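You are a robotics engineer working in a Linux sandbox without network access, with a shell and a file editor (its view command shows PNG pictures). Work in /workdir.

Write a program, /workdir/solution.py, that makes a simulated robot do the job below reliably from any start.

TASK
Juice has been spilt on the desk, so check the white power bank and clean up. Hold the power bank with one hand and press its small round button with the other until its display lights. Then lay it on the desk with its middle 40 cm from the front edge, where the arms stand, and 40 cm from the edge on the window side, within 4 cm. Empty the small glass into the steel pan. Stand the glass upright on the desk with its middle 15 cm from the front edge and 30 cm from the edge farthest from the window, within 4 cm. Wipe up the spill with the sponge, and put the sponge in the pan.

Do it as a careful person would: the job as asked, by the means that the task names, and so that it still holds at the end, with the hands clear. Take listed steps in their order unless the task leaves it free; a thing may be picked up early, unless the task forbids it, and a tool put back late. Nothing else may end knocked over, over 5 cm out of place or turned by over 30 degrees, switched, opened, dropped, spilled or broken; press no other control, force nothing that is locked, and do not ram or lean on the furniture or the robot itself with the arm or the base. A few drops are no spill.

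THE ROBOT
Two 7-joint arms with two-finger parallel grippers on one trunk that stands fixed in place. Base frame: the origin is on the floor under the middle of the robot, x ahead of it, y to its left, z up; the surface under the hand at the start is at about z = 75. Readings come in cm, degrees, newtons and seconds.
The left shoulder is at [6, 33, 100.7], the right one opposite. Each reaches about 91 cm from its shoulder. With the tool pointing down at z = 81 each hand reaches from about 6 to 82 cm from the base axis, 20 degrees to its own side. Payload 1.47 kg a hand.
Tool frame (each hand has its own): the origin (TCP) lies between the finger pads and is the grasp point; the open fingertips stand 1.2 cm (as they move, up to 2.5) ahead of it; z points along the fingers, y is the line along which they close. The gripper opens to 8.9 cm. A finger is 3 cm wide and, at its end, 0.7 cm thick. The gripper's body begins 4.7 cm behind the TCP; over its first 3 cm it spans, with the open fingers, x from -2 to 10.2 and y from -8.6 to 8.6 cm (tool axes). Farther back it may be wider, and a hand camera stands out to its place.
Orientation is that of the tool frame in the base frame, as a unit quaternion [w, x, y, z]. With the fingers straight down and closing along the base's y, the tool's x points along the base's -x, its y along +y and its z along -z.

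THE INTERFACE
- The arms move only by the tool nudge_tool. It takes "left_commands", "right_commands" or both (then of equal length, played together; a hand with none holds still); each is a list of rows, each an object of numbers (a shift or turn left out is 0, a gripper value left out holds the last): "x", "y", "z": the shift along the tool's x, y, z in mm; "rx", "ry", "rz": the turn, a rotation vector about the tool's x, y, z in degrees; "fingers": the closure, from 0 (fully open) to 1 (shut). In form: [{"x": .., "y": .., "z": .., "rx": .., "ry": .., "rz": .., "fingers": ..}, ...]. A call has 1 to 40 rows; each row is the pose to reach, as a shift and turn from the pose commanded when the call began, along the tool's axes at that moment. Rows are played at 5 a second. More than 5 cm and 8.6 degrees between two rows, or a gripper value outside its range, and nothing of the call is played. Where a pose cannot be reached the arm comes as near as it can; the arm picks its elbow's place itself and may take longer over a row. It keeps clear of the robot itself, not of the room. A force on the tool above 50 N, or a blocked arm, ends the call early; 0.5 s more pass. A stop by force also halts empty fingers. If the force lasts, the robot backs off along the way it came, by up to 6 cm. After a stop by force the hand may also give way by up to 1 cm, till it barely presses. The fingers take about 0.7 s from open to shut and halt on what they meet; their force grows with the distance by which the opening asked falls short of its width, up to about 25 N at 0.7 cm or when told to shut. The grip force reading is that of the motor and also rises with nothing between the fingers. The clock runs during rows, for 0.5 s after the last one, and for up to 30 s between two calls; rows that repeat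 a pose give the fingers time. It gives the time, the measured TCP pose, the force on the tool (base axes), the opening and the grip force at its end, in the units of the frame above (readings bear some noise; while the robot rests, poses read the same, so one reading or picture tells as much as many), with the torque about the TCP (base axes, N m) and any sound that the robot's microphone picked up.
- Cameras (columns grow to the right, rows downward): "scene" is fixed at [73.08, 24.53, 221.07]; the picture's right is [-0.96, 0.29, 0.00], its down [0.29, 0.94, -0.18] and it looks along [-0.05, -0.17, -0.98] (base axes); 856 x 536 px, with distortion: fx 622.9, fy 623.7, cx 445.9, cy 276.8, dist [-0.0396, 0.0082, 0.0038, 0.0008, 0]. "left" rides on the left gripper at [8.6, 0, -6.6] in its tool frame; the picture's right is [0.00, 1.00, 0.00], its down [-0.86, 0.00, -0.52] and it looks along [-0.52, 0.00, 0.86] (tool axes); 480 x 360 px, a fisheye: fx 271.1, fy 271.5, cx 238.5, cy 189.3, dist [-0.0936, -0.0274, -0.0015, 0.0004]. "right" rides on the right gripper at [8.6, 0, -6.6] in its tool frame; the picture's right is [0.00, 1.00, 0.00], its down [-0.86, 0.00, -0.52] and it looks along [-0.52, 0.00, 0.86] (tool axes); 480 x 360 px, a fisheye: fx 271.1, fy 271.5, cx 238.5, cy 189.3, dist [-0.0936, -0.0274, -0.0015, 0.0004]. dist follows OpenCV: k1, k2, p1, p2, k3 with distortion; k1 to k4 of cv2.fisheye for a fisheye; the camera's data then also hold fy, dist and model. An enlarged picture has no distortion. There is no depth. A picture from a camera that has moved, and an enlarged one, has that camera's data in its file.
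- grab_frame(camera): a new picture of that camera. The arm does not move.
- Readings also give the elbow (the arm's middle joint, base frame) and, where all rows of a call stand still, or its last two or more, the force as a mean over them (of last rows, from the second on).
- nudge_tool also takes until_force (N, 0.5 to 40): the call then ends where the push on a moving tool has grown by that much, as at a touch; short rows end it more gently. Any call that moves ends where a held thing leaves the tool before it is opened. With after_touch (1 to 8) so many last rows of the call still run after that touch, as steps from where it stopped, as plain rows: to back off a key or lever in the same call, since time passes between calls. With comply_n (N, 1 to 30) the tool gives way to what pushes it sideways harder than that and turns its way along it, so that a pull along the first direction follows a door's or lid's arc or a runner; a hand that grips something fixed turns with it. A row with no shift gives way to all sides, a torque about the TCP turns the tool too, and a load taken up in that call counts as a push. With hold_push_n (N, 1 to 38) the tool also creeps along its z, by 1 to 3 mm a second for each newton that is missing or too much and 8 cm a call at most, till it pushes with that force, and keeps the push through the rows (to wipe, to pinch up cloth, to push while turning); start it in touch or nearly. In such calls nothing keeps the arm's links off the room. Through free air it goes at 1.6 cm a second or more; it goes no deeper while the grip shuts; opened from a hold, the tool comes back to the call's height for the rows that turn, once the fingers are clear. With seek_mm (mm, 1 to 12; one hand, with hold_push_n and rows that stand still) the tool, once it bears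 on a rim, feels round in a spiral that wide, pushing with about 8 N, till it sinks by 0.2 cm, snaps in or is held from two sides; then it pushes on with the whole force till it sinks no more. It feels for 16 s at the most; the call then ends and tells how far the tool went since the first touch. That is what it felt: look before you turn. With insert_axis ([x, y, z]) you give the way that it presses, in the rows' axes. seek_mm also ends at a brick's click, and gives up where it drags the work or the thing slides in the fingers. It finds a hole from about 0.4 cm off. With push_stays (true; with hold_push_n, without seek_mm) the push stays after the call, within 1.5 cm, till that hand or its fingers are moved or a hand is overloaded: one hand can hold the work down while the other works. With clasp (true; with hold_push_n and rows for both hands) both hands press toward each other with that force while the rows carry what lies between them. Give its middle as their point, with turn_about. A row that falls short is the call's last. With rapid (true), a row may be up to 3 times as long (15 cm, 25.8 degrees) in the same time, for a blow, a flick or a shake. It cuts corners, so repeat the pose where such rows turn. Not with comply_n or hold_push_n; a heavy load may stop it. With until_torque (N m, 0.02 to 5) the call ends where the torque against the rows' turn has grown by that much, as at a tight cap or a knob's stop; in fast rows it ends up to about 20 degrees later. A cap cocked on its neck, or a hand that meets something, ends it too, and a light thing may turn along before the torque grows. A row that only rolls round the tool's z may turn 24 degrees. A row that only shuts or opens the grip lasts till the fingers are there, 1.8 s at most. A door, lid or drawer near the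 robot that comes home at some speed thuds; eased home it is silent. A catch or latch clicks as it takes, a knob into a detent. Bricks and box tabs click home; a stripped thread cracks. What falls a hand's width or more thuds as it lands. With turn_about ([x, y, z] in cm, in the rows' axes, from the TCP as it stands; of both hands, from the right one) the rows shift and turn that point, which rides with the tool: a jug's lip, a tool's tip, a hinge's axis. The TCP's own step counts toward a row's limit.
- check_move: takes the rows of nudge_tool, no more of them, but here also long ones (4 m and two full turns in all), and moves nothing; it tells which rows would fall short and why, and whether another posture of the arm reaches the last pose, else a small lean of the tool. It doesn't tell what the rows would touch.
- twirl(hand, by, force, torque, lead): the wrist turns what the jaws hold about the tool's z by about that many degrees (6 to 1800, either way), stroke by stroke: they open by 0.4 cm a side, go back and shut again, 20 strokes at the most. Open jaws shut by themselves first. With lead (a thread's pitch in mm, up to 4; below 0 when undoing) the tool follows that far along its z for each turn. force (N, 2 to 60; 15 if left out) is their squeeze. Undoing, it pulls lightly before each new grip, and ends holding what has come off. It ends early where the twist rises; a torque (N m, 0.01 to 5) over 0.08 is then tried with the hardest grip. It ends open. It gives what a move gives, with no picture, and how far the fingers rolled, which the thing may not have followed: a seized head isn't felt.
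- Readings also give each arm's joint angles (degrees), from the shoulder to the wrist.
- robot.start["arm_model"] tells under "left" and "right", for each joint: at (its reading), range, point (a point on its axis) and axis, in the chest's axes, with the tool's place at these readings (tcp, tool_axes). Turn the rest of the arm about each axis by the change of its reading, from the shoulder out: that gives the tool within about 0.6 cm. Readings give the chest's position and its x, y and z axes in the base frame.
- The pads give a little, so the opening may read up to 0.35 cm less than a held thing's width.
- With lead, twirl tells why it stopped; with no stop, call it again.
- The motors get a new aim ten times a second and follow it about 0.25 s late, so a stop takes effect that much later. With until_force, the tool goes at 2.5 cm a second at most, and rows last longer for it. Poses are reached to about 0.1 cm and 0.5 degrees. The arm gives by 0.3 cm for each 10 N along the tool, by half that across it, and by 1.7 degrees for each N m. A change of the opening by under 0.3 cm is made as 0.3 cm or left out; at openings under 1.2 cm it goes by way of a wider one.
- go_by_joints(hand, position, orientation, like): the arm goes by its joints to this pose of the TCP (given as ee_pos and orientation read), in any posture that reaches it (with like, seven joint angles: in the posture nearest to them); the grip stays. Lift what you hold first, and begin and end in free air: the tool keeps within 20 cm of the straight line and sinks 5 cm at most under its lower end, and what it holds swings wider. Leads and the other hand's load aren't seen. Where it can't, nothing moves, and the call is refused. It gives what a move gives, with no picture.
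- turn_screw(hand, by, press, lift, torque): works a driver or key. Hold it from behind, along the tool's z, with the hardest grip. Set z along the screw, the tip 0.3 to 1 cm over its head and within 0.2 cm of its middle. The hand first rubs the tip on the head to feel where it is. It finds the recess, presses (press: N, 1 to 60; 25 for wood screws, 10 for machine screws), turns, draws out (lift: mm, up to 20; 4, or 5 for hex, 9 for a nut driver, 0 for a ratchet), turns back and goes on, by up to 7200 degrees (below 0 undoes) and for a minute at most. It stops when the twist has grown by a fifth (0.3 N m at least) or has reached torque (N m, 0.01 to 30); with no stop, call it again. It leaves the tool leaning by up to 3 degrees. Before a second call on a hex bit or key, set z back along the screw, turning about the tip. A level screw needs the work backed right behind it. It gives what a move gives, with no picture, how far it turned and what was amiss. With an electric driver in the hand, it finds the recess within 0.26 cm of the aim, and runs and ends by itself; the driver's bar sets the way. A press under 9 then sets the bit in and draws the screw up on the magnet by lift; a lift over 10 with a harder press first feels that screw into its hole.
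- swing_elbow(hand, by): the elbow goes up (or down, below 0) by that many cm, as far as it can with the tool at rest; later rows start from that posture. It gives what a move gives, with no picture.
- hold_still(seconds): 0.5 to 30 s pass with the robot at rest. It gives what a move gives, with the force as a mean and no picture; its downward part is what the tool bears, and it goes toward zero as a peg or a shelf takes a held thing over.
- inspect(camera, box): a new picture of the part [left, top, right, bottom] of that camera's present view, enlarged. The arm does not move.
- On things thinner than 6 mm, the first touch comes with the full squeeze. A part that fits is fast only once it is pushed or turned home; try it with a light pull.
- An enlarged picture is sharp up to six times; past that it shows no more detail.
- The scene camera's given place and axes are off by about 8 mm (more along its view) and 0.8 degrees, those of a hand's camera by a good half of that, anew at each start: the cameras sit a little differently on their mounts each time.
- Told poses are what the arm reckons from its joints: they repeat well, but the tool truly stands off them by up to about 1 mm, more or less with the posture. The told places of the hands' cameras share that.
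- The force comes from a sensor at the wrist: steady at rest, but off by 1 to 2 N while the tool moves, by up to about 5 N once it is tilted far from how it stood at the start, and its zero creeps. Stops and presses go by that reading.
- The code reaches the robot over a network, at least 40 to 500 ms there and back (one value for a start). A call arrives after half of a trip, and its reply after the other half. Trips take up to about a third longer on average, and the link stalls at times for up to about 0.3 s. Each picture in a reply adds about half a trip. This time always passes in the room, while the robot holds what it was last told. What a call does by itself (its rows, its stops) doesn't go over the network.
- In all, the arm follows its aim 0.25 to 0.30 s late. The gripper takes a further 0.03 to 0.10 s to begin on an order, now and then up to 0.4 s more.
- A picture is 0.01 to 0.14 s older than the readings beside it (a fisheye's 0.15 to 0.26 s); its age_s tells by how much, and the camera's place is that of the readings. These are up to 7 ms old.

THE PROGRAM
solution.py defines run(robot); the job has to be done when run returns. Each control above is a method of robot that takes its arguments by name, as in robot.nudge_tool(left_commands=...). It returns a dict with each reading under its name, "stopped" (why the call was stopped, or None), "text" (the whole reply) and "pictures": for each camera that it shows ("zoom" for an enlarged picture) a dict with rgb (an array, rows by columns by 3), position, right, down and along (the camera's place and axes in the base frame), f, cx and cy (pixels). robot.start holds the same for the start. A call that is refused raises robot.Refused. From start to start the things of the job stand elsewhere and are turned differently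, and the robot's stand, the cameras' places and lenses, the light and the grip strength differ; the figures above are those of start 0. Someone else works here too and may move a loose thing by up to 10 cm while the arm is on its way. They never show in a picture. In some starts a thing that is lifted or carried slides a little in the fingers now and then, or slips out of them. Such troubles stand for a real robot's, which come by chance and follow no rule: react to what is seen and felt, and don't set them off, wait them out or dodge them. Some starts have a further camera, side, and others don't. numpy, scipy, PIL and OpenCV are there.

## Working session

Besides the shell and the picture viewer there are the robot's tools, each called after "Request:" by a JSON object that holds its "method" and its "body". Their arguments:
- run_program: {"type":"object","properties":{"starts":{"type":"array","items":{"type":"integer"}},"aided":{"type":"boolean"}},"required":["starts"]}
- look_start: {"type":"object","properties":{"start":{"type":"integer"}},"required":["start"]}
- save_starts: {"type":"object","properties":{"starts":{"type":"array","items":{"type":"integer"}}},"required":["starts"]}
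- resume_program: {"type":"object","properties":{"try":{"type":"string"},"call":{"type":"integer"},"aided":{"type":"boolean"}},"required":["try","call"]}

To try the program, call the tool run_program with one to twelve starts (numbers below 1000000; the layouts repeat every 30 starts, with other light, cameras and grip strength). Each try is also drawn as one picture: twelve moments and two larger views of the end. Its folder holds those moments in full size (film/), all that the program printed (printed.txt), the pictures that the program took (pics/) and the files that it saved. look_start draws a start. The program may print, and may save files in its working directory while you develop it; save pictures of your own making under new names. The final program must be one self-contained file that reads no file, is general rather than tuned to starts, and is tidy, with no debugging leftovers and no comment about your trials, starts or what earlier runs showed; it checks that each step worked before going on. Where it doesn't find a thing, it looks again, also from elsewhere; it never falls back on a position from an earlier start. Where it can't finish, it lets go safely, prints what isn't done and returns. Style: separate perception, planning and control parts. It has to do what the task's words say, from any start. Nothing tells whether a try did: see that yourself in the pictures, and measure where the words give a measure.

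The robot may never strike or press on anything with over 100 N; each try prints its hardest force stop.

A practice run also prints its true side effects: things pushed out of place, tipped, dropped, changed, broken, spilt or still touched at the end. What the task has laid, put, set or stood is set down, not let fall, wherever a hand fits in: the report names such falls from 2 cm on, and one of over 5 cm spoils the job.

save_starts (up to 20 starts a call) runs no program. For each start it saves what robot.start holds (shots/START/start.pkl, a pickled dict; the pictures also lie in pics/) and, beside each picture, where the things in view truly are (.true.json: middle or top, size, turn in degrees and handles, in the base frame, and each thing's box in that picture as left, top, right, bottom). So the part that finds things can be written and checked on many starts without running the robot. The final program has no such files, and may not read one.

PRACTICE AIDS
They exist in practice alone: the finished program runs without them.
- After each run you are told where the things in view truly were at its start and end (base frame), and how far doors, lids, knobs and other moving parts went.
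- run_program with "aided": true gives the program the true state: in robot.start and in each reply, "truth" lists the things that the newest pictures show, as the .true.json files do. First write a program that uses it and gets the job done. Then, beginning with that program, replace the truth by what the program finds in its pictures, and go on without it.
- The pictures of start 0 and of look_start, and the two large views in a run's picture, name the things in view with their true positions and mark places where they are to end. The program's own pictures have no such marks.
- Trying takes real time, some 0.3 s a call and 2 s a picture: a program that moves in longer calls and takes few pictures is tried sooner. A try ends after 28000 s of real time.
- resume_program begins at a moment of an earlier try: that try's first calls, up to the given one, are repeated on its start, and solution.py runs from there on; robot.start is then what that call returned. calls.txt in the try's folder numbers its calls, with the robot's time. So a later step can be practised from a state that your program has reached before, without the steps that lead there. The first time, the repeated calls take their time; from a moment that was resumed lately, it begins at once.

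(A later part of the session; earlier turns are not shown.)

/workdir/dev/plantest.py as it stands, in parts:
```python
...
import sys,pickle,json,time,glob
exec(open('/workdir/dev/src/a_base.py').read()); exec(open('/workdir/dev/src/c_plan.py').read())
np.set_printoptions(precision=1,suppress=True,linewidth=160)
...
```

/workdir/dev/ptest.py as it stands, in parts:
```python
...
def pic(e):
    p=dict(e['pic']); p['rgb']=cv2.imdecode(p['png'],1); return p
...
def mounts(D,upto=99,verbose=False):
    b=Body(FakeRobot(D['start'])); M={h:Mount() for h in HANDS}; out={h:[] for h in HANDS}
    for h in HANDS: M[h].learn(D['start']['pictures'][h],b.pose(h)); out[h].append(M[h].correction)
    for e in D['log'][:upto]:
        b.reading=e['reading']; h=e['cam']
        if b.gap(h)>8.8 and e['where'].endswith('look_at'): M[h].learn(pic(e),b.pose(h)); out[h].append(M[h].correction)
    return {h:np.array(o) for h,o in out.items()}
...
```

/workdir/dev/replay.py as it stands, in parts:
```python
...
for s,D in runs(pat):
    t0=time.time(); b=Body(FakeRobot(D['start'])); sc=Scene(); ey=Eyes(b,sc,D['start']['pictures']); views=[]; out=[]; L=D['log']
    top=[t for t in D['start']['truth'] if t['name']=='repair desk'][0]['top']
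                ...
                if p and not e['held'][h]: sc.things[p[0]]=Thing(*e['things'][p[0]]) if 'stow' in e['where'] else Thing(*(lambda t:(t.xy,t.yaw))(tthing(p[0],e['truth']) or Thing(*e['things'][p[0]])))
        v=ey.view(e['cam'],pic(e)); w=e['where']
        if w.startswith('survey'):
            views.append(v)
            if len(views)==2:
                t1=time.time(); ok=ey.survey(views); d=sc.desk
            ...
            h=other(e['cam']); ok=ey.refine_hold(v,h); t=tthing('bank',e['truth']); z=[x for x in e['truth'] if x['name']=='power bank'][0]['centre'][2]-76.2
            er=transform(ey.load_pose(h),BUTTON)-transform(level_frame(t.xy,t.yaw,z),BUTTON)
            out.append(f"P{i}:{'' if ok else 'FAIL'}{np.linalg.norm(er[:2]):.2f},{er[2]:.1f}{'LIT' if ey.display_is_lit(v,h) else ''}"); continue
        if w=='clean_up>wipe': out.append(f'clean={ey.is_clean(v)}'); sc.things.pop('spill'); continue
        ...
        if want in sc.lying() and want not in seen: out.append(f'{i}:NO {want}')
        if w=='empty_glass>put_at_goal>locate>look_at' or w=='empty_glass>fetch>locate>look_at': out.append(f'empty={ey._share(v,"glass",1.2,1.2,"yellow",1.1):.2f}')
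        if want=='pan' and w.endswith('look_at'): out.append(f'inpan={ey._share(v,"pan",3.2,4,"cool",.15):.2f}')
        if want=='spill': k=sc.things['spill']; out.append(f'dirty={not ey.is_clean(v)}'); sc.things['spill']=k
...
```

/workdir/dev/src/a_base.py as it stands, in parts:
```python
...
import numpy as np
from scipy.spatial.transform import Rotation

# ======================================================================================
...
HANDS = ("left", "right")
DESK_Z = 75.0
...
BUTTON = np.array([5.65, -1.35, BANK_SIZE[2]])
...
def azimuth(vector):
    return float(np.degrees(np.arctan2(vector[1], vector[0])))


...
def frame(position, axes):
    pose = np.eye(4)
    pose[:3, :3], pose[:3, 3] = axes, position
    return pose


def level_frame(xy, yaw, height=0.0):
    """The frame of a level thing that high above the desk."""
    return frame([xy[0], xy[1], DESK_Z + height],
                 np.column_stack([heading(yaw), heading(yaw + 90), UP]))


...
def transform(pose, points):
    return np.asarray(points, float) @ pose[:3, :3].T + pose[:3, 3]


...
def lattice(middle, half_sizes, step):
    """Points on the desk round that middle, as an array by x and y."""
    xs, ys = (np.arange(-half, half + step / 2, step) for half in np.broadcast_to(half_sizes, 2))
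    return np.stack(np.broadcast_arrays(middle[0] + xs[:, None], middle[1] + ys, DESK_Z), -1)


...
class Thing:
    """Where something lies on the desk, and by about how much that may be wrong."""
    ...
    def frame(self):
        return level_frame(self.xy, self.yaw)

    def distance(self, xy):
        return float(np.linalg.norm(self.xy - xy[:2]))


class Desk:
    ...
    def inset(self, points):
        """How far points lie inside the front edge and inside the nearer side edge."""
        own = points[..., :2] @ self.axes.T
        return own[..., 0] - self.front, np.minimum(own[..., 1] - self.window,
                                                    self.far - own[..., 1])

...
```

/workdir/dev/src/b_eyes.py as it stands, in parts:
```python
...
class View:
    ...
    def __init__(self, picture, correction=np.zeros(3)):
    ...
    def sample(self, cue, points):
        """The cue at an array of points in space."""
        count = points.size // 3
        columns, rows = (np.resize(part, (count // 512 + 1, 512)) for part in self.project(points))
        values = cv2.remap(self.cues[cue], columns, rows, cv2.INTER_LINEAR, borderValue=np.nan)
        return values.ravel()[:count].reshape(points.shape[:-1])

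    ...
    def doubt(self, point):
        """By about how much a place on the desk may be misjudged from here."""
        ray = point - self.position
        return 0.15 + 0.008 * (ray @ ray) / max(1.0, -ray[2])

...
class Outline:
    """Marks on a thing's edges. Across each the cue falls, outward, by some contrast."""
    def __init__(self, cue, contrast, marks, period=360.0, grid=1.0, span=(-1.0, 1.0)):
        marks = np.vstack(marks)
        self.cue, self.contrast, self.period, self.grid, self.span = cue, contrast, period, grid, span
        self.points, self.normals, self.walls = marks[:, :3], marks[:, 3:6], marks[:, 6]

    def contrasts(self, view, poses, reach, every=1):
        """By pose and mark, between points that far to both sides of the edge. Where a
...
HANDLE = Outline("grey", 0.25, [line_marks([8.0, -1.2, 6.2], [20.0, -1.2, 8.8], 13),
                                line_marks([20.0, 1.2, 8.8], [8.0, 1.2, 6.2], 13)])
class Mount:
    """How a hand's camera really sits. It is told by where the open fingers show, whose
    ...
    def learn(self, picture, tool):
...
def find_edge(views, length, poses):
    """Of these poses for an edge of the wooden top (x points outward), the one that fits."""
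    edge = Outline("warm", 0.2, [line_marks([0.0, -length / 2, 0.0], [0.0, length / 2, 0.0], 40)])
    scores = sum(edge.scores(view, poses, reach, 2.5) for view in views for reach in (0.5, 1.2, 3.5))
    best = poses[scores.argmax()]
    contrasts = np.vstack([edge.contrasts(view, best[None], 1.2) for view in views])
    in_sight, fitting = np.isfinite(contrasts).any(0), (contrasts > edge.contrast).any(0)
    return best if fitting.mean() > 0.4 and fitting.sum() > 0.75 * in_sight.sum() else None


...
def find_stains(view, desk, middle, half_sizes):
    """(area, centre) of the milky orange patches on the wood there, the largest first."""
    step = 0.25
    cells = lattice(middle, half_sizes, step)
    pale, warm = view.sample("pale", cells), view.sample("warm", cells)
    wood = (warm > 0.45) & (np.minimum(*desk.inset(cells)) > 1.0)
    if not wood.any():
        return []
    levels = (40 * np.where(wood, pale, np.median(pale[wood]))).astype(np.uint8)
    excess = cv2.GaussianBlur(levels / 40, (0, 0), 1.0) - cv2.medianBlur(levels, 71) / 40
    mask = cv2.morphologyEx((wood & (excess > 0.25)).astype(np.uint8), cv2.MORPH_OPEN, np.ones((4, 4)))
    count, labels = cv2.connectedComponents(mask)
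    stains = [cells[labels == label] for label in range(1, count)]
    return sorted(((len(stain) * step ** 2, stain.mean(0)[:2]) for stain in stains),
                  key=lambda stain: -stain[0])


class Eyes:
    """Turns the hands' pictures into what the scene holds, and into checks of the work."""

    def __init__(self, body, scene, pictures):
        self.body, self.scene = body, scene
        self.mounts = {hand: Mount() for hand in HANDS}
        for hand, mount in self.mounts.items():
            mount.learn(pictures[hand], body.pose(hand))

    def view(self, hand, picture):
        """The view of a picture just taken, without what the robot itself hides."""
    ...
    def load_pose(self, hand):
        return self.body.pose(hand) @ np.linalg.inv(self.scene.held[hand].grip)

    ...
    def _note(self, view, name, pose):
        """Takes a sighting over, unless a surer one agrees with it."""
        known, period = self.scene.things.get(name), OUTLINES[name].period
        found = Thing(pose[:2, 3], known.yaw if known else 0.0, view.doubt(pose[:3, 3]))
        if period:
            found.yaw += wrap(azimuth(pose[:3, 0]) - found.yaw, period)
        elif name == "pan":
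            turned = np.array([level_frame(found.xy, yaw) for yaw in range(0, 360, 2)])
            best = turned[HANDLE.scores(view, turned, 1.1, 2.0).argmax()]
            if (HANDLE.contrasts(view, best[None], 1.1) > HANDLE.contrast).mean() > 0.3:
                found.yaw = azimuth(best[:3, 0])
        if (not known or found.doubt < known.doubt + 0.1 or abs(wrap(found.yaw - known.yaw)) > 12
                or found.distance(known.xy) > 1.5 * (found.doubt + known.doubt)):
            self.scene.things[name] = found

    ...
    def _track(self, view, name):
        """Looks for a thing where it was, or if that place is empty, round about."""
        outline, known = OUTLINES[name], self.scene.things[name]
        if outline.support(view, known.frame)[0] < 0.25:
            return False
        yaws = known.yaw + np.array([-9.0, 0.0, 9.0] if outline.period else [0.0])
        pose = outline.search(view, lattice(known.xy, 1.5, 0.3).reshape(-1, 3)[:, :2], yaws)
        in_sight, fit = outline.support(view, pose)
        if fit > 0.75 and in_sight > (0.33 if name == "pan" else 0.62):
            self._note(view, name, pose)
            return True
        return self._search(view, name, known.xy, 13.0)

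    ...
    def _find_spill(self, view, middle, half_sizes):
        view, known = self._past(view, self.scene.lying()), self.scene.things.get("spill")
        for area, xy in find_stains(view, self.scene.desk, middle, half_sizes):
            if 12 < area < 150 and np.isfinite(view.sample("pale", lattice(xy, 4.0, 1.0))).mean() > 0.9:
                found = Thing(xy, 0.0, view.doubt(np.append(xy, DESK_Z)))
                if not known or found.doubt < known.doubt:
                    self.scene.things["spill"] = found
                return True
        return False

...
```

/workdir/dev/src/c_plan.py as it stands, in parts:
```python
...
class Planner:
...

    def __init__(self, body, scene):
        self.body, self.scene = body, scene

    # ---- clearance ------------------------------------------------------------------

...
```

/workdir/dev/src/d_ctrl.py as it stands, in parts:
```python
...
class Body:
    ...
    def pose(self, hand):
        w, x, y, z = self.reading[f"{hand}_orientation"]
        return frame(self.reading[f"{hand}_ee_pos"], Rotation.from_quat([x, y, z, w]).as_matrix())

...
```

View /tmp/a.png

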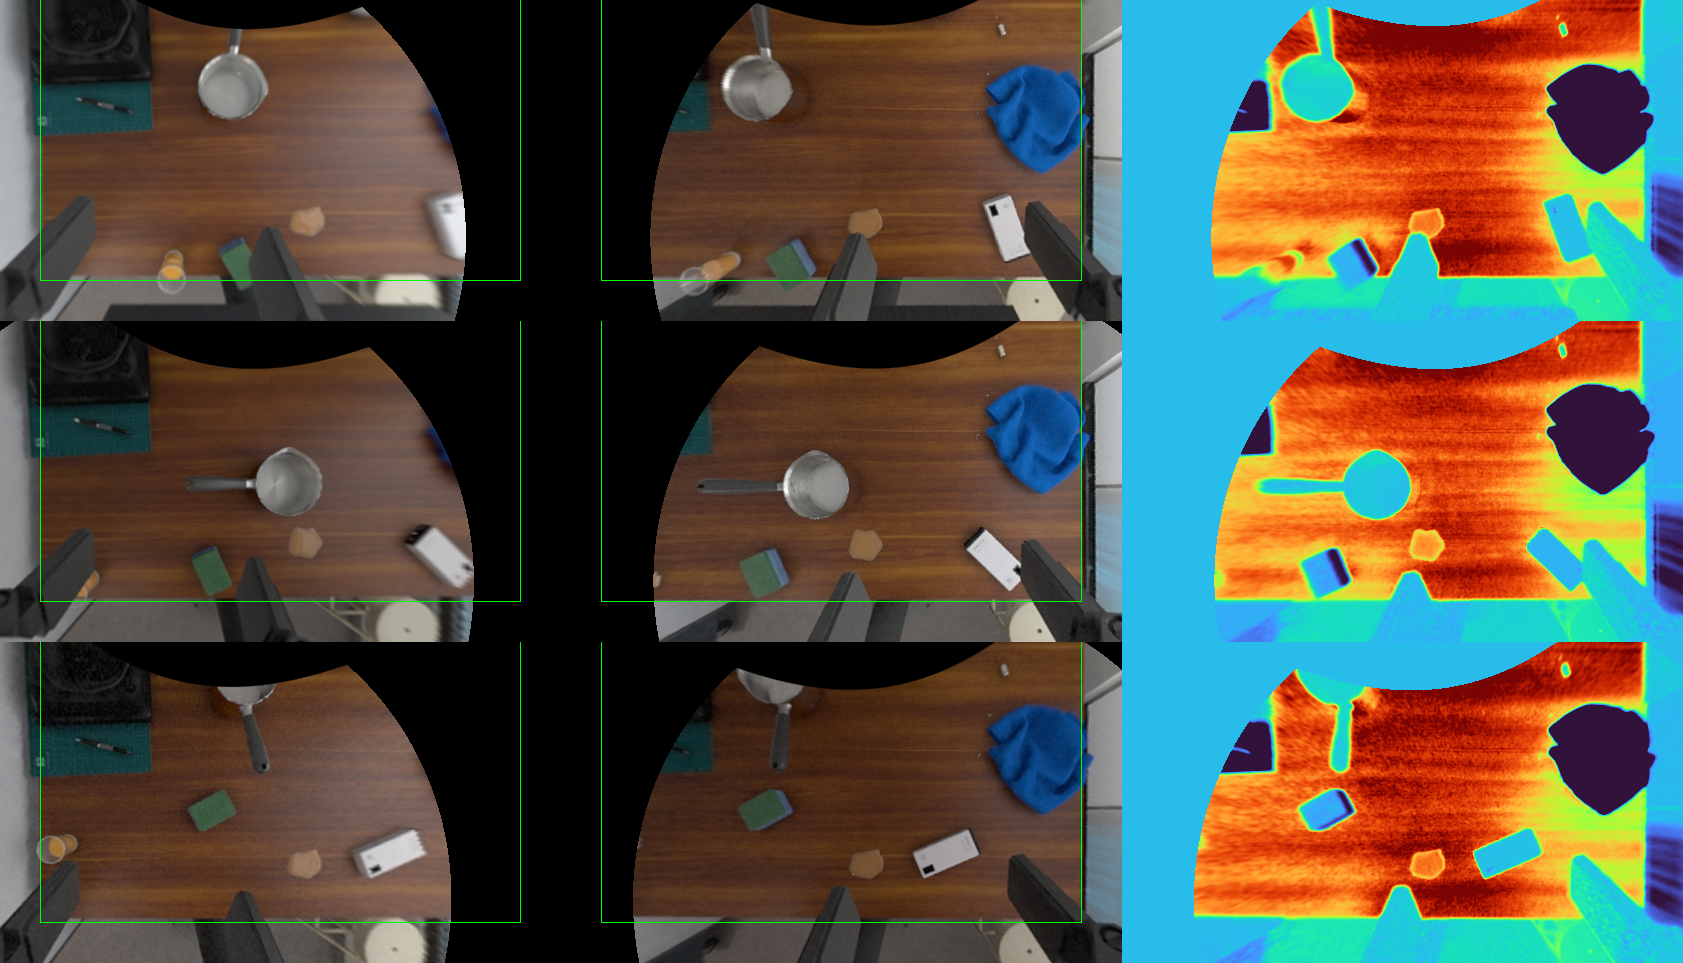

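```bash
cd /workdir; cut -c1-250 runs/011_start16/trace.txt | sed -n 8,75p | grep -v PIC | sed 's/check_bank>//' | cut -c1-200; grep -rhi -o '"name": "[^"]*\(goal\|place\|end\)[^"]*"' shots/0/pics/*.json start0/pics/*.json | sort | uniq -c; grep -n "" runs/011_start17/trace.txt | grep -A3 -B3 "105, 26" | cut -c1-220 | head -12
```

```text
8 survey>park>travel go_by r t 13.2 [33.03, -33.07, 108.02] F [0.1, 0.3, -0.1] gap 8.9 0.2 q [0, -41, 0, 133, 0, 88, 0] 
9 fetch>locate>look_at>travel go_by r t 15.4 [66.71, -6.16, 95.48] F [0.6, -0.5, -0.3] gap 8.9 0.1 q [23, 23, 1, 97, 0, 37, 0] 
11 fetch>take>travel go_by r t 17.5 [71.66, -4.04, 86.72] F [0.3, -0.2, 0.3] gap 8.9 0.1 q [27, 43, -1, 78, -14, 43, 40] 
13 fetch>take nudge r t 18.7 [71.51, -3.96, 86.64] F [1.0, -0.4, -0.1] gap 8.9 0.1 q [27, 43, 0, 78, -14, 43, 40] 
14 fetch>take nudge r t 21.0 [71.66, -4.01, 82.71] F [0.7, -0.1, 0.2] gap 8.9 0.1 q [27, 46, -1, 79, -15, 39, 41] 
16 fetch>take nudge r t 22.1 [71.64, -4.0, 82.71] F [0.5, -0.1, 0.5] gap 8.9 0.1 q [27, 46, -1, 79, -15, 39, 42] 
17 fetch>take nudge r t 25.0 [71.53, -3.98, 77.73] F [0.9, 0.8, 0.3] gap 8.9 0.1 q [27, 51, -2, 80, -16, 33, 43] 
19 fetch>take nudge r t 27.7 [71.55, -4.02, 77.75] F [0.6, 0.3, 0.4] gap 6.59 24.3 q [27, 51, -2, 80, -16, 33, 43] 
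20 fetch>take nudge r t 29.4 [71.56, -4.04, 81.74] F [0.5, -0.1, 0.1] gap 3.52 3.0 q [27, 47, -2, 80, -15, 37, 42] stopped in row 5 (right hand): the held thing left the tool; the commanded pose is no
21 recover>let_go nudge r t 33.6 [71.57, -4.01, 81.75] F [0.6, 0.2, 0.1] gap 8.9 0.1 q [27, 47, -2, 80, -15, 37, 42] 
22 recover>let_go nudge r t 36.1 [71.49, -3.98, 90.76] F [0.6, 0.3, 0.1] gap 8.9 0.1 q [27, 40, -1, 76, -14, 47, 39] 
23 recover>park>travel go_by r t 38.6 [32.98, -33.06, 108.05] F [0.5, 0.1, -0.2] gap 8.9 0.1 q [0, -41, 0, 133, 0, 88, 0] 
24 fetch>locate>look_at>travel go_by r t 41.6 [66.63, -6.28, 95.59] F [0.5, 0.1, 0.1] gap 8.9 0.1 q [23, 22, 1, 97, 0, 37, 0] 
26 fetch>take>travel go_by r t 43.7 [71.69, -4.28, 86.66] F [0.4, -0.3, 0.2] gap 8.9 0.0 q [26, 43, 0, 77, -15, 44, 43] 
28 fetch>take nudge r t 45.6 [71.71, -4.13, 86.73] F [0.4, 0.1, 0.4] gap 8.9 0.0 q [26, 43, 0, 77, -15, 44, 43] 
29 fetch>take nudge r t 48.1 [71.69, -4.21, 82.67] F [0.6, -0.3, 0.4] gap 8.9 0.1 q [27, 46, -2, 78, -16, 40, 45] 
31 fetch>take nudge r t 49.2 [71.7, -4.21, 82.7] F [0.6, 0.1, 0.4] gap 8.9 0.1 q [26, 47, -1, 78, -16, 40, 44] 
32 fetch>take nudge r t 52.1 [71.69, -4.18, 77.71] F [0.6, -0.1, 0.2] gap 8.9 0.1 q [27, 51, -2, 78, -17, 34, 46] 
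34 fetch>take nudge r t 55.3 [71.72, -4.15, 77.74] F [-0.6, -0.8, 0.4] gap 6.59 25.0 q [28, 51, -2, 79, -17, 34, 46] 
35 fetch>take nudge r t 57.1 [71.71, -4.22, 81.71] F [0.4, 0.0, -3.4] gap 6.59 24.6 q [27, 47, -2, 79, -16, 38, 44] 
38 fetch>lay_ready>lay>carry nudge r t 59.7 [58.98, -9.4, 81.72] F [0.5, 0.1, -3.5] gap 6.59 24.8 q [10, 23, 13, 121, -16, 16, 12] 
40 fetch>lay_ready>lay nudge r t 66.6 [59.04, -9.43, 77.75] F [0.3, 0.4, -2.5] gap 6.59 25.1 q [13, 29, 9, 121, -19, 10, 14] stopped in row 30 (right hand): the force on the tool changed by as much as
41 fetch>lay_ready>lay>let_go nudge r t 69.3 [59.02, -9.47, 77.74] F [0.3, -0.3, 0.2] gap 8.9 0.0 q [13, 29, 9, 121, -18, 11, 14] 
42 fetch>lay_ready>lay>let_go nudge r t 71.8 [58.98, -9.38, 86.72] F [0.5, 0.1, -0.4] gap 8.9 0.1 q [8, 18, 16, 120, -11, 23, 8] 
43 fetch>locate>look_at>travel go_by r t 73.1 [54.1, -11.59, 95.53] F [0.5, 0.4, 0.2] gap 8.9 0.2 q [19, -2, 5, 130, 0, 29, 0] 
45 fetch>take>travel go_by r t 75.9 [61.26, -8.6, 86.69] F [0.0, 0.1, -0.3] gap 8.9 0.0 q [24, 53, 1, 52, 0, 94, 0] 
47 fetch>take nudge r t 77.0 [61.31, -8.53, 86.61] F [-0.1, 0.1, 0.0] gap 8.9 0.1 q [24, 54, 1, 50, -1, 96, 0] 
48 fetch>take nudge r t 79.2 [61.29, -8.59, 82.66] F [-0.2, 0.0, -0.3] gap 8.9 0.1 q [24, 55, 1, 56, -1, 89, 0] 
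50 fetch>take nudge r t 80.4 [61.29, -8.59, 82.65] F [-0.2, 0.0, -0.3] gap 8.9 0.0 q [24, 55, 1, 56, -1, 89, 0] 
51 fetch>take nudge r t 83.2 [61.22, -8.58, 77.61] F [-0.3, 0.0, -0.2] gap 8.9 0.1 q [23, 58, 1, 59, -1, 83, 0] 
53 fetch>take nudge r t 86.0 [61.22, -8.54, 77.66] F [-0.1, 0.1, 0.0] gap 6.59 24.3 q [23, 58, 1, 59, -1, 83, 0] 
54 fetch>take nudge r t 87.7 [61.26, -8.53, 81.78] F [0.0, 0.0, -0.7] gap 6.59 0.0 q [23, 55, 1, 56, -1, 88, 0] 
57 light_display>carry nudge r t 88.8 [61.12, -8.68, 81.73] F [-0.6, -0.1, -0.2] gap 0.0 20.8 q [23, 55, 1, 58, 0, 88, 1] stopped in row 1 (right hand): the held thing left the tool; the commanded pos
58 recover>let_go nudge r t 92.9 [61.11, -8.66, 81.76] F [-0.5, 0.1, -0.4] gap 8.9 0.1 q [23, 55, 1, 58, 0, 88, 1] 
59 recover>let_go nudge r t 95.4 [61.08, -8.69, 90.67] F [-0.3, 0.3, -0.5] gap 8.9 0.1 q [23, 53, 1, 46, 0, 101, 1] 
60 recover>park>travel go_by r t 98.1 [32.99, -33.02, 107.96] F [0.1, 0.3, -0.3] gap 8.9 0.1 q [0, -41, 0, 133, 0, 88, 0] 
61 fetch>locate>look_at>travel go_by r t 100.4 [53.86, -11.77, 95.5] F [0.8, -0.1, 0.5] gap 8.9 0.2 q [23, -2, 1, 130, 0, 29, 0] 
63 fetch>take>travel go_by r t 103.3 [61.42, -8.7, 86.59] F [-0.1, 0.2, -0.2] gap 8.9 0.1 q [23, 54, 1, 51, -1, 95, 0] 
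65 fetch>take nudge r t 104.4 [61.3, -8.67, 86.73] F [-0.4, 0.0, -0.4] gap 8.9 0.1 q [23, 53, 1, 52, -1, 95, 0] 
66 fetch>take nudge r t 106.9 [61.42, -8.64, 82.6] F [-0.7, 0.0, -0.1] gap 8.9 0.1 q [23, 55, 1, 55, -1, 89, 0] 
68 fetch>take nudge r t 108.0 [61.39, -8.78, 82.65] F [0.1, 0.3, -0.2] gap 8.9 0.0 q [23, 55, 1, 56, -1, 89, 0] 
69 fetch>take nudge r t 110.9 [61.33, -8.69, 77.67] F [-0.2, 0.0, 0.0] gap 8.9 0.1 q [23, 58, 1, 58, -1, 84, 0] 
71 fetch>take nudge r t 114.5 [61.33, -8.65, 77.69] F [-0.3, -0.3, -0.1] gap 6.59 24.4 q [23, 58, 1, 58, -1, 84, 0] 
72 fetch>take nudge r t 116.2 [61.37, -8.67, 81.64] F [-0.2, 0.1, -4.3] gap 6.59 24.8 q [23, 56, 1, 56, -1, 88, 0] 
75 light_display>carry nudge r t 121.5 [46.05, -12.54, 81.74] F [-0.1, 0.3, -4.6] gap 6.59 24.9 q [28, 8, -6, 137, 37, 33, 81] 
76 light_display nudge l t 124.0 [32.98, 33.01, 108.01] F [-0.1, 0.3, -0.2] gap 0.0 20.6 q [0, -41, 0, 133, 0, 88, 0] 
77 light_display>travel go_by l t 126.3 [45.61, 16.31, 102.41] F [0.3, 0.2, -0.4] gap 0.0 20.6 q [19, -12, 1, 121, 6, 67, 61] 
78 light_display>travel go_by l t 128.3 [47.36, -5.04, 90.08] F [0.0, 0.1, -0.2] gap 0.0 20.1 q [38, 16, 2, 110, 12, 47, 122] 
83:86 empty_glass>put_at_goal>lay>look PIC left 25
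84:87 empty_glass>put_at_goal>lay nudge l t 182.0 [43.67, 24.71, 79.94] F [-0.9, -0.9, 1.0] gap 5.56 27.2 q [100, 48, -41, 152, 86, -28, 15] stopped in row 29 (left hand): the force on the tool changed by as much as was 
85:88 empty_glass>put_at_goal>lay>let_go nudge l t 184.9 [43.67, 24.72, 79.94] F [-1.6, -0.8, 1.1] gap 8.88 0.1 q [100, 48, -41, 153, 84, -28, 16] 
86:89 empty_glass>put_at_goal>lay>let_go nudge l t 187.8 [43.61, 24.68, 88.93] F [-1.2, -0.9, 1.0] gap 8.88 0.1 q [105, 26, -51, 151, 101, -39, -18] 
87:90 clean_up>locate>look_at>travel go_by l t 190.4 [61.85, -0.18, 86.43] F [-1.0, -2.2, 0.4] gap 8.88 0.1 q [63, 32, -26, 116, 46, -7, -5] 
88:91 clean_up>locate>look_at>travel go_by l t 192.5 [77.19, 4.9, 93.92] F [0.1, -1.1, 0.8] gap 8.88 0.1 q [22, 39, 0, 81, 0, 25, 0] 
89:92 clean_up>locate>look_at PIC left 26
```

```bash
cd /workdir/dev; python3 - <<'E'
def sub(s,a,b):
    assert s.count(a)==1,(s.count(a),a); return s.replace(a,b)
s=open('src/a_base.py').read()
s=sub(s,"from scipy.spatial.transform import Rotation\n","from scipy.ndimage import distance_transform_edt\nfrom scipy.spatial.transform import Rotation\n")
open('src/a_base.py','w').write(s)

s=open('src/b_eyes.py').read()
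s=sub(s,'''    wood = (warm > 0.45) & (np.minimum(*desk.inset(cells)) > 1.0)
    if not wood.any():
        return []
    levels = (40 * np.where(wood, pale, np.median(pale[wood]))).astype(np.uint8)
''','''    wood = distance_transform_edt((warm > 0.45) & (np.minimum(*desk.inset(cells)) > 0.5)) > 3
    if not wood.any():
        return []
    nearest_wood = distance_transform_edt(~wood, return_distances=False, return_indices=True)
    levels = (40 * pale[tuple(nearest_wood)]).astype(np.uint8)
''')
s=sub(s,'''            best = turned[HANDLE.scores(view, turned, 1.1, 2.0).argmax()]
            if (HANDLE.contrasts(view, best[None], 1.1) > HANDLE.contrast).mean() > 0.3:
                found.yaw = azimuth(best[:3, 0])
''','''            fits = np.tanh(HANDLE.contrasts(view, turned, 1.1) / (2 * HANDLE.contrast))
            scores = np.nan_to_num(fits - 0.45).mean(1)
            if not known or scores.max() > 0.22:
                found.yaw = azimuth(turned[scores.argmax(), :3, 0])
''')
s=sub(s,'''        if fit > 0.75 and in_sight > (0.33 if name == "pan" else 0.62):
            self._note(view, name, pose)
            return True
''','''        if fit > 0.75 and in_sight > 0.62:
            self._note(view, name, pose)
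            return True
        if fit > 0.75 and in_sight > 0.35 and known.distance(pose[:2, 3]) < 0.6:
            return True
''')
s=sub(s,'''            if 12 < area < 150 and np.isfinite(view.sample("pale", lattice(xy, 4.0, 1.0))).mean() > 0.9:
                found = Thing(xy, 0.0, view.doubt(np.append(xy, DESK_Z)))
''','''            hidden = np.isnan(view.sample("pale", lattice(xy, 5.0, 1.0))).mean()
            if 15 < area < 150 and hidden < 0.4:
                found = Thing(xy, 0.0, view.doubt(np.append(xy, DESK_Z)) + 6 * hidden)
''')
s=sub(s,'''    def __init__(self, body, scene, pictures):
        self.body, self.scene = body, scene
        self.mounts = {hand: Mount() for hand in HANDS}
        for hand, mount in self.mounts.items():
            mount.learn(pictures[hand], body.pose(hand))
''','''    def __init__(self, body, scene):
        self.body, self.scene = body, scene
        self.mounts = {hand: Mount() for hand in HANDS}
''')
s=sub(s,'edge = Outline("warm", 0.2,','edge = Outline("warm", 0.12,')
s=sub(s,'edge.scores(view, poses, reach, 2.5)','edge.scores(view, poses, reach, 4.0)')
open('src/b_eyes.py','w').write(s)

s=open('replay.py').read()
s=sub(s,"ey=Eyes(b,sc,D['start']['pictures']); views=[];","ey=Eyes(b,sc); views=[] if D['log'][0]['where']=='survey>view' else [ey.view(h,D['start']['pictures'][h]) for h in HANDS];")
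s=sub(s,"len(views)==2","len(views)==4")
s=sub(s,"v=ey.view(e['cam'],pic(e)); w=e['where']","v=ey.view(e['cam'],pic(e)); w=e['where'].replace('>view','')\n        if w.startswith('recover'): continue")
s=sub(s,"er=transform(ey.load_pose(h),BUTTON)-transform(level_frame(t.xy,t.yaw,z),BUTTON)","er=t.frame[:3,:3].T@(transform(ey.load_pose(h),BUTTON)-[x for x in e['truth'] if x['name']=='power bank button'][0]['centre'])")
s=sub(s,"{np.linalg.norm(er[:2]):.2f},{er[2]:.1f}","{er[0]:.2f},{er[1]:.2f},{er[2]:.1f}")
s=sub(s,"""        if w=='empty_glass>put_at_goal>locate""","""        if 0 and w=='empty_glass>put_at_goal>locate""").replace(" or w=='empty_glass>fetch>locate>look_at'","").replace("if want=='pan' and w.endswith","if 0 and want=='pan' and w.endswith")
open('replay.py','w').write(s)
E
python3 replay.py
```

```text
== 0 survey True 5.7s desk err [ 0.5  -0.5  -0.25  0.  ] {'bank': 0.3, 'sponge': 0.4, 'pan': 0.2, 'glass': 0.2, 'spill': 1.6}
    5:NO bank | P7:0.37,0.10,0.1 | P8:0.24,0.11,-0.1 | P9:0.27,0.11,-0.1LIT | P10:0.39,0.14,0.1LIT | 19:NO pan | dirty=True | clean=True 9s
== 1 survey True 5.9s desk err [ 0.5  -0.5  -0.75  0.  ] {'bank': 0.4, 'sponge': 0.3, 'pan': 0.5, 'glass': 0.5, 'spill': 0.7}
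    P7:0.22,-0.03,0.1 | P8:0.25,-0.04,0.1 | P9:0.15,-0.01,-0.0LIT | P10:0.18,0.02,0.0LIT | 19:NO pan | dirty=True | 29:NO sponge | clean=True 9s
== 12 survey True 5.9s desk err [ 0.5   0.25 -0.5   0.  ] {'bank': 0.2, 'sponge': 0.4, 'pan': 0.1, 'glass': 0.4, 'spill': 0.7}
    P7:0.35,-0.05,0.1 | P8:0.39,0.01,0.0 | P9:0.22,-0.13,0.1LIT | P10:0.35,-0.10,0.1LIT | 19:NO pan | dirty=True | clean=True 9s
== 13 survey True 5.2s desk err [ 0.5   0.    0.25 -0.5 ] {'bank': 0.3, 'sponge': 0.3, 'pan': 0.1, 'glass': 0.2, 'spill': 1.0}
    P7:0.22,0.12,0.1 | P8:0.02,0.07,-0.1 | P9:-0.09,0.06,0.0LIT | P10:-0.07,-0.02,-0.1LIT | 19:NO pan | dirty=True | clean=True 8s
== 16 survey True 4.9s desk err [ 0.5  -0.    0.25  0.  ] {'bank': 0.2, 'sponge': 0.3, 'pan': 0.1, 'glass': 0.4, 'spill': 1.0}
    P22:-0.06,0.09,0.1 | P23:0.05,0.10,0.0 | P24:-0.05,-0.02,0.1LIT | P25:0.03,-0.01,0.1LIT | 34:NO pan | dirty=True | clean=True 8s
== 17 survey True 5.4s desk err [ 0.5   0.   -0.25 -0.5 ] {'bank': 0.2, 'sponge': 0.2, 'pan': 0.4, 'glass': 0.4, 'spill': 0.5}
    8:NO bank | P10:0.17,0.22,0.1 | P11:0.19,0.22,0.1 | P12:0.01,0.30,-0.0LIT | P13:0.07,0.33,0.0LIT | 22:NO pan | dirty=True | clean=True | 35:NO pan 9s
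== 2 survey True 5.3s desk err [ 0.25 -0.25 -0.25  0.  ] {'bank': 0.2, 'sponge': 0.4, 'pan': 0.2, 'glass': 0.7, 'spill': 1.5}
    5:NO bank | P7:0.10,0.29,0.0 | P8:0.12,0.14,0.1 | P9:0.09,0.17,0.1LIT | P10:0.09,0.21,0.0LIT | 19:NO pan | dirty=True | clean=True 8s
== 21 survey True 4.8s desk err [ 0.5   0.    0.25 -0.5 ] {'bank': 0.3, 'sponge': 0.4, 'pan': 0.8, 'glass': 0.4, 'spill': 0.8}
    P7:-0.01,-0.06,0.1 | P8:0.21,0.01,0.1 | P9:0.10,-0.14,0.2LIT | P10:0.02,-0.08,0.1LIT | dirty=True | clean=True | 33:NO pan 8s
== 23 survey True 4.8s desk err [ 0.25  0.25  0.25 -0.5 ] {'bank': 0.2, 'sponge': 0.3, 'pan': 0.4, 'glass': 0.1, 'spill': 0.9}
    P7:0.17,0.17,0.1 | P8:0.15,0.06,0.1 | P9:-0.06,0.11,0.0LIT | P10:-0.11,0.07,-0.1LIT | 19:NO pan | dirty=True | clean=True | 33:NO pan 8s
== 27 survey True 4.0s desk err [ 0.25 -0.   -0.5   0.  ] {'bank': 0.6, 'sponge': 0.3, 'pan': 1.1, 'glass': 0.4, 'spill': 1.5}
    2:pan off 1.1,3 | 11:NO bank | P13:0.22,-0.18,0.1 | P14:0.20,-0.22,0.1 | P15:0.13,-0.17,-0.1LIT | P16:0.13,-0.14,-0.2LIT | 25:NO pan | dirty=True | clean=True | 45:NO pan 7s
== 28 survey True 4.2s desk err [ 0.5  -0.75 -1.    0.5 ] {'bank': 0.2, 'sponge': 0.5, 'pan': 0.5, 'glass': 0.2, 'spill': 1.2}
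    P7:0.29,0.33,-0.0 | P8:0.38,0.30,-0.0 | P9:0.35,0.25,0.0LIT | P10:0.39,0.28,0.0LIT | 19:NO pan | dirty=True | clean=True 6s
== 3 survey True 3.6s desk err [ 0.5  -0.75  0.5  -0.5 ] {'bank': 0.5, 'sponge': 0.6, 'pan': 0.8, 'glass': 0.3, 'spill': 0.9}
    5:NO bank | P7:0.21,0.31,-0.1 | P8:0.18,0.23,-0.1 | P9:0.10,0.23,-0.2LIT | P10:0.21,0.22,-0.2LIT | 12:pan off 0.8,3 | 19:NO pan | dirty=True | clean=True | 33:NO pan 7s
== 4 survey True 3.9s desk err [ 0.5  -0.5  -0.25  0.  ] {'bank': 0.3, 'sponge': 0.2, 'pan': 0.4, 'glass': 0.2, 'spill': 1.3}
    5:NO bank | P7:0.17,0.26,0.0 | P8:0.10,0.16,-0.2 | P9:0.03,0.21,-0.2LIT | P10:0.12,0.15,-0.0LIT | 19:NO pan | dirty=True | clean=True | 33:NO pan 6s
```

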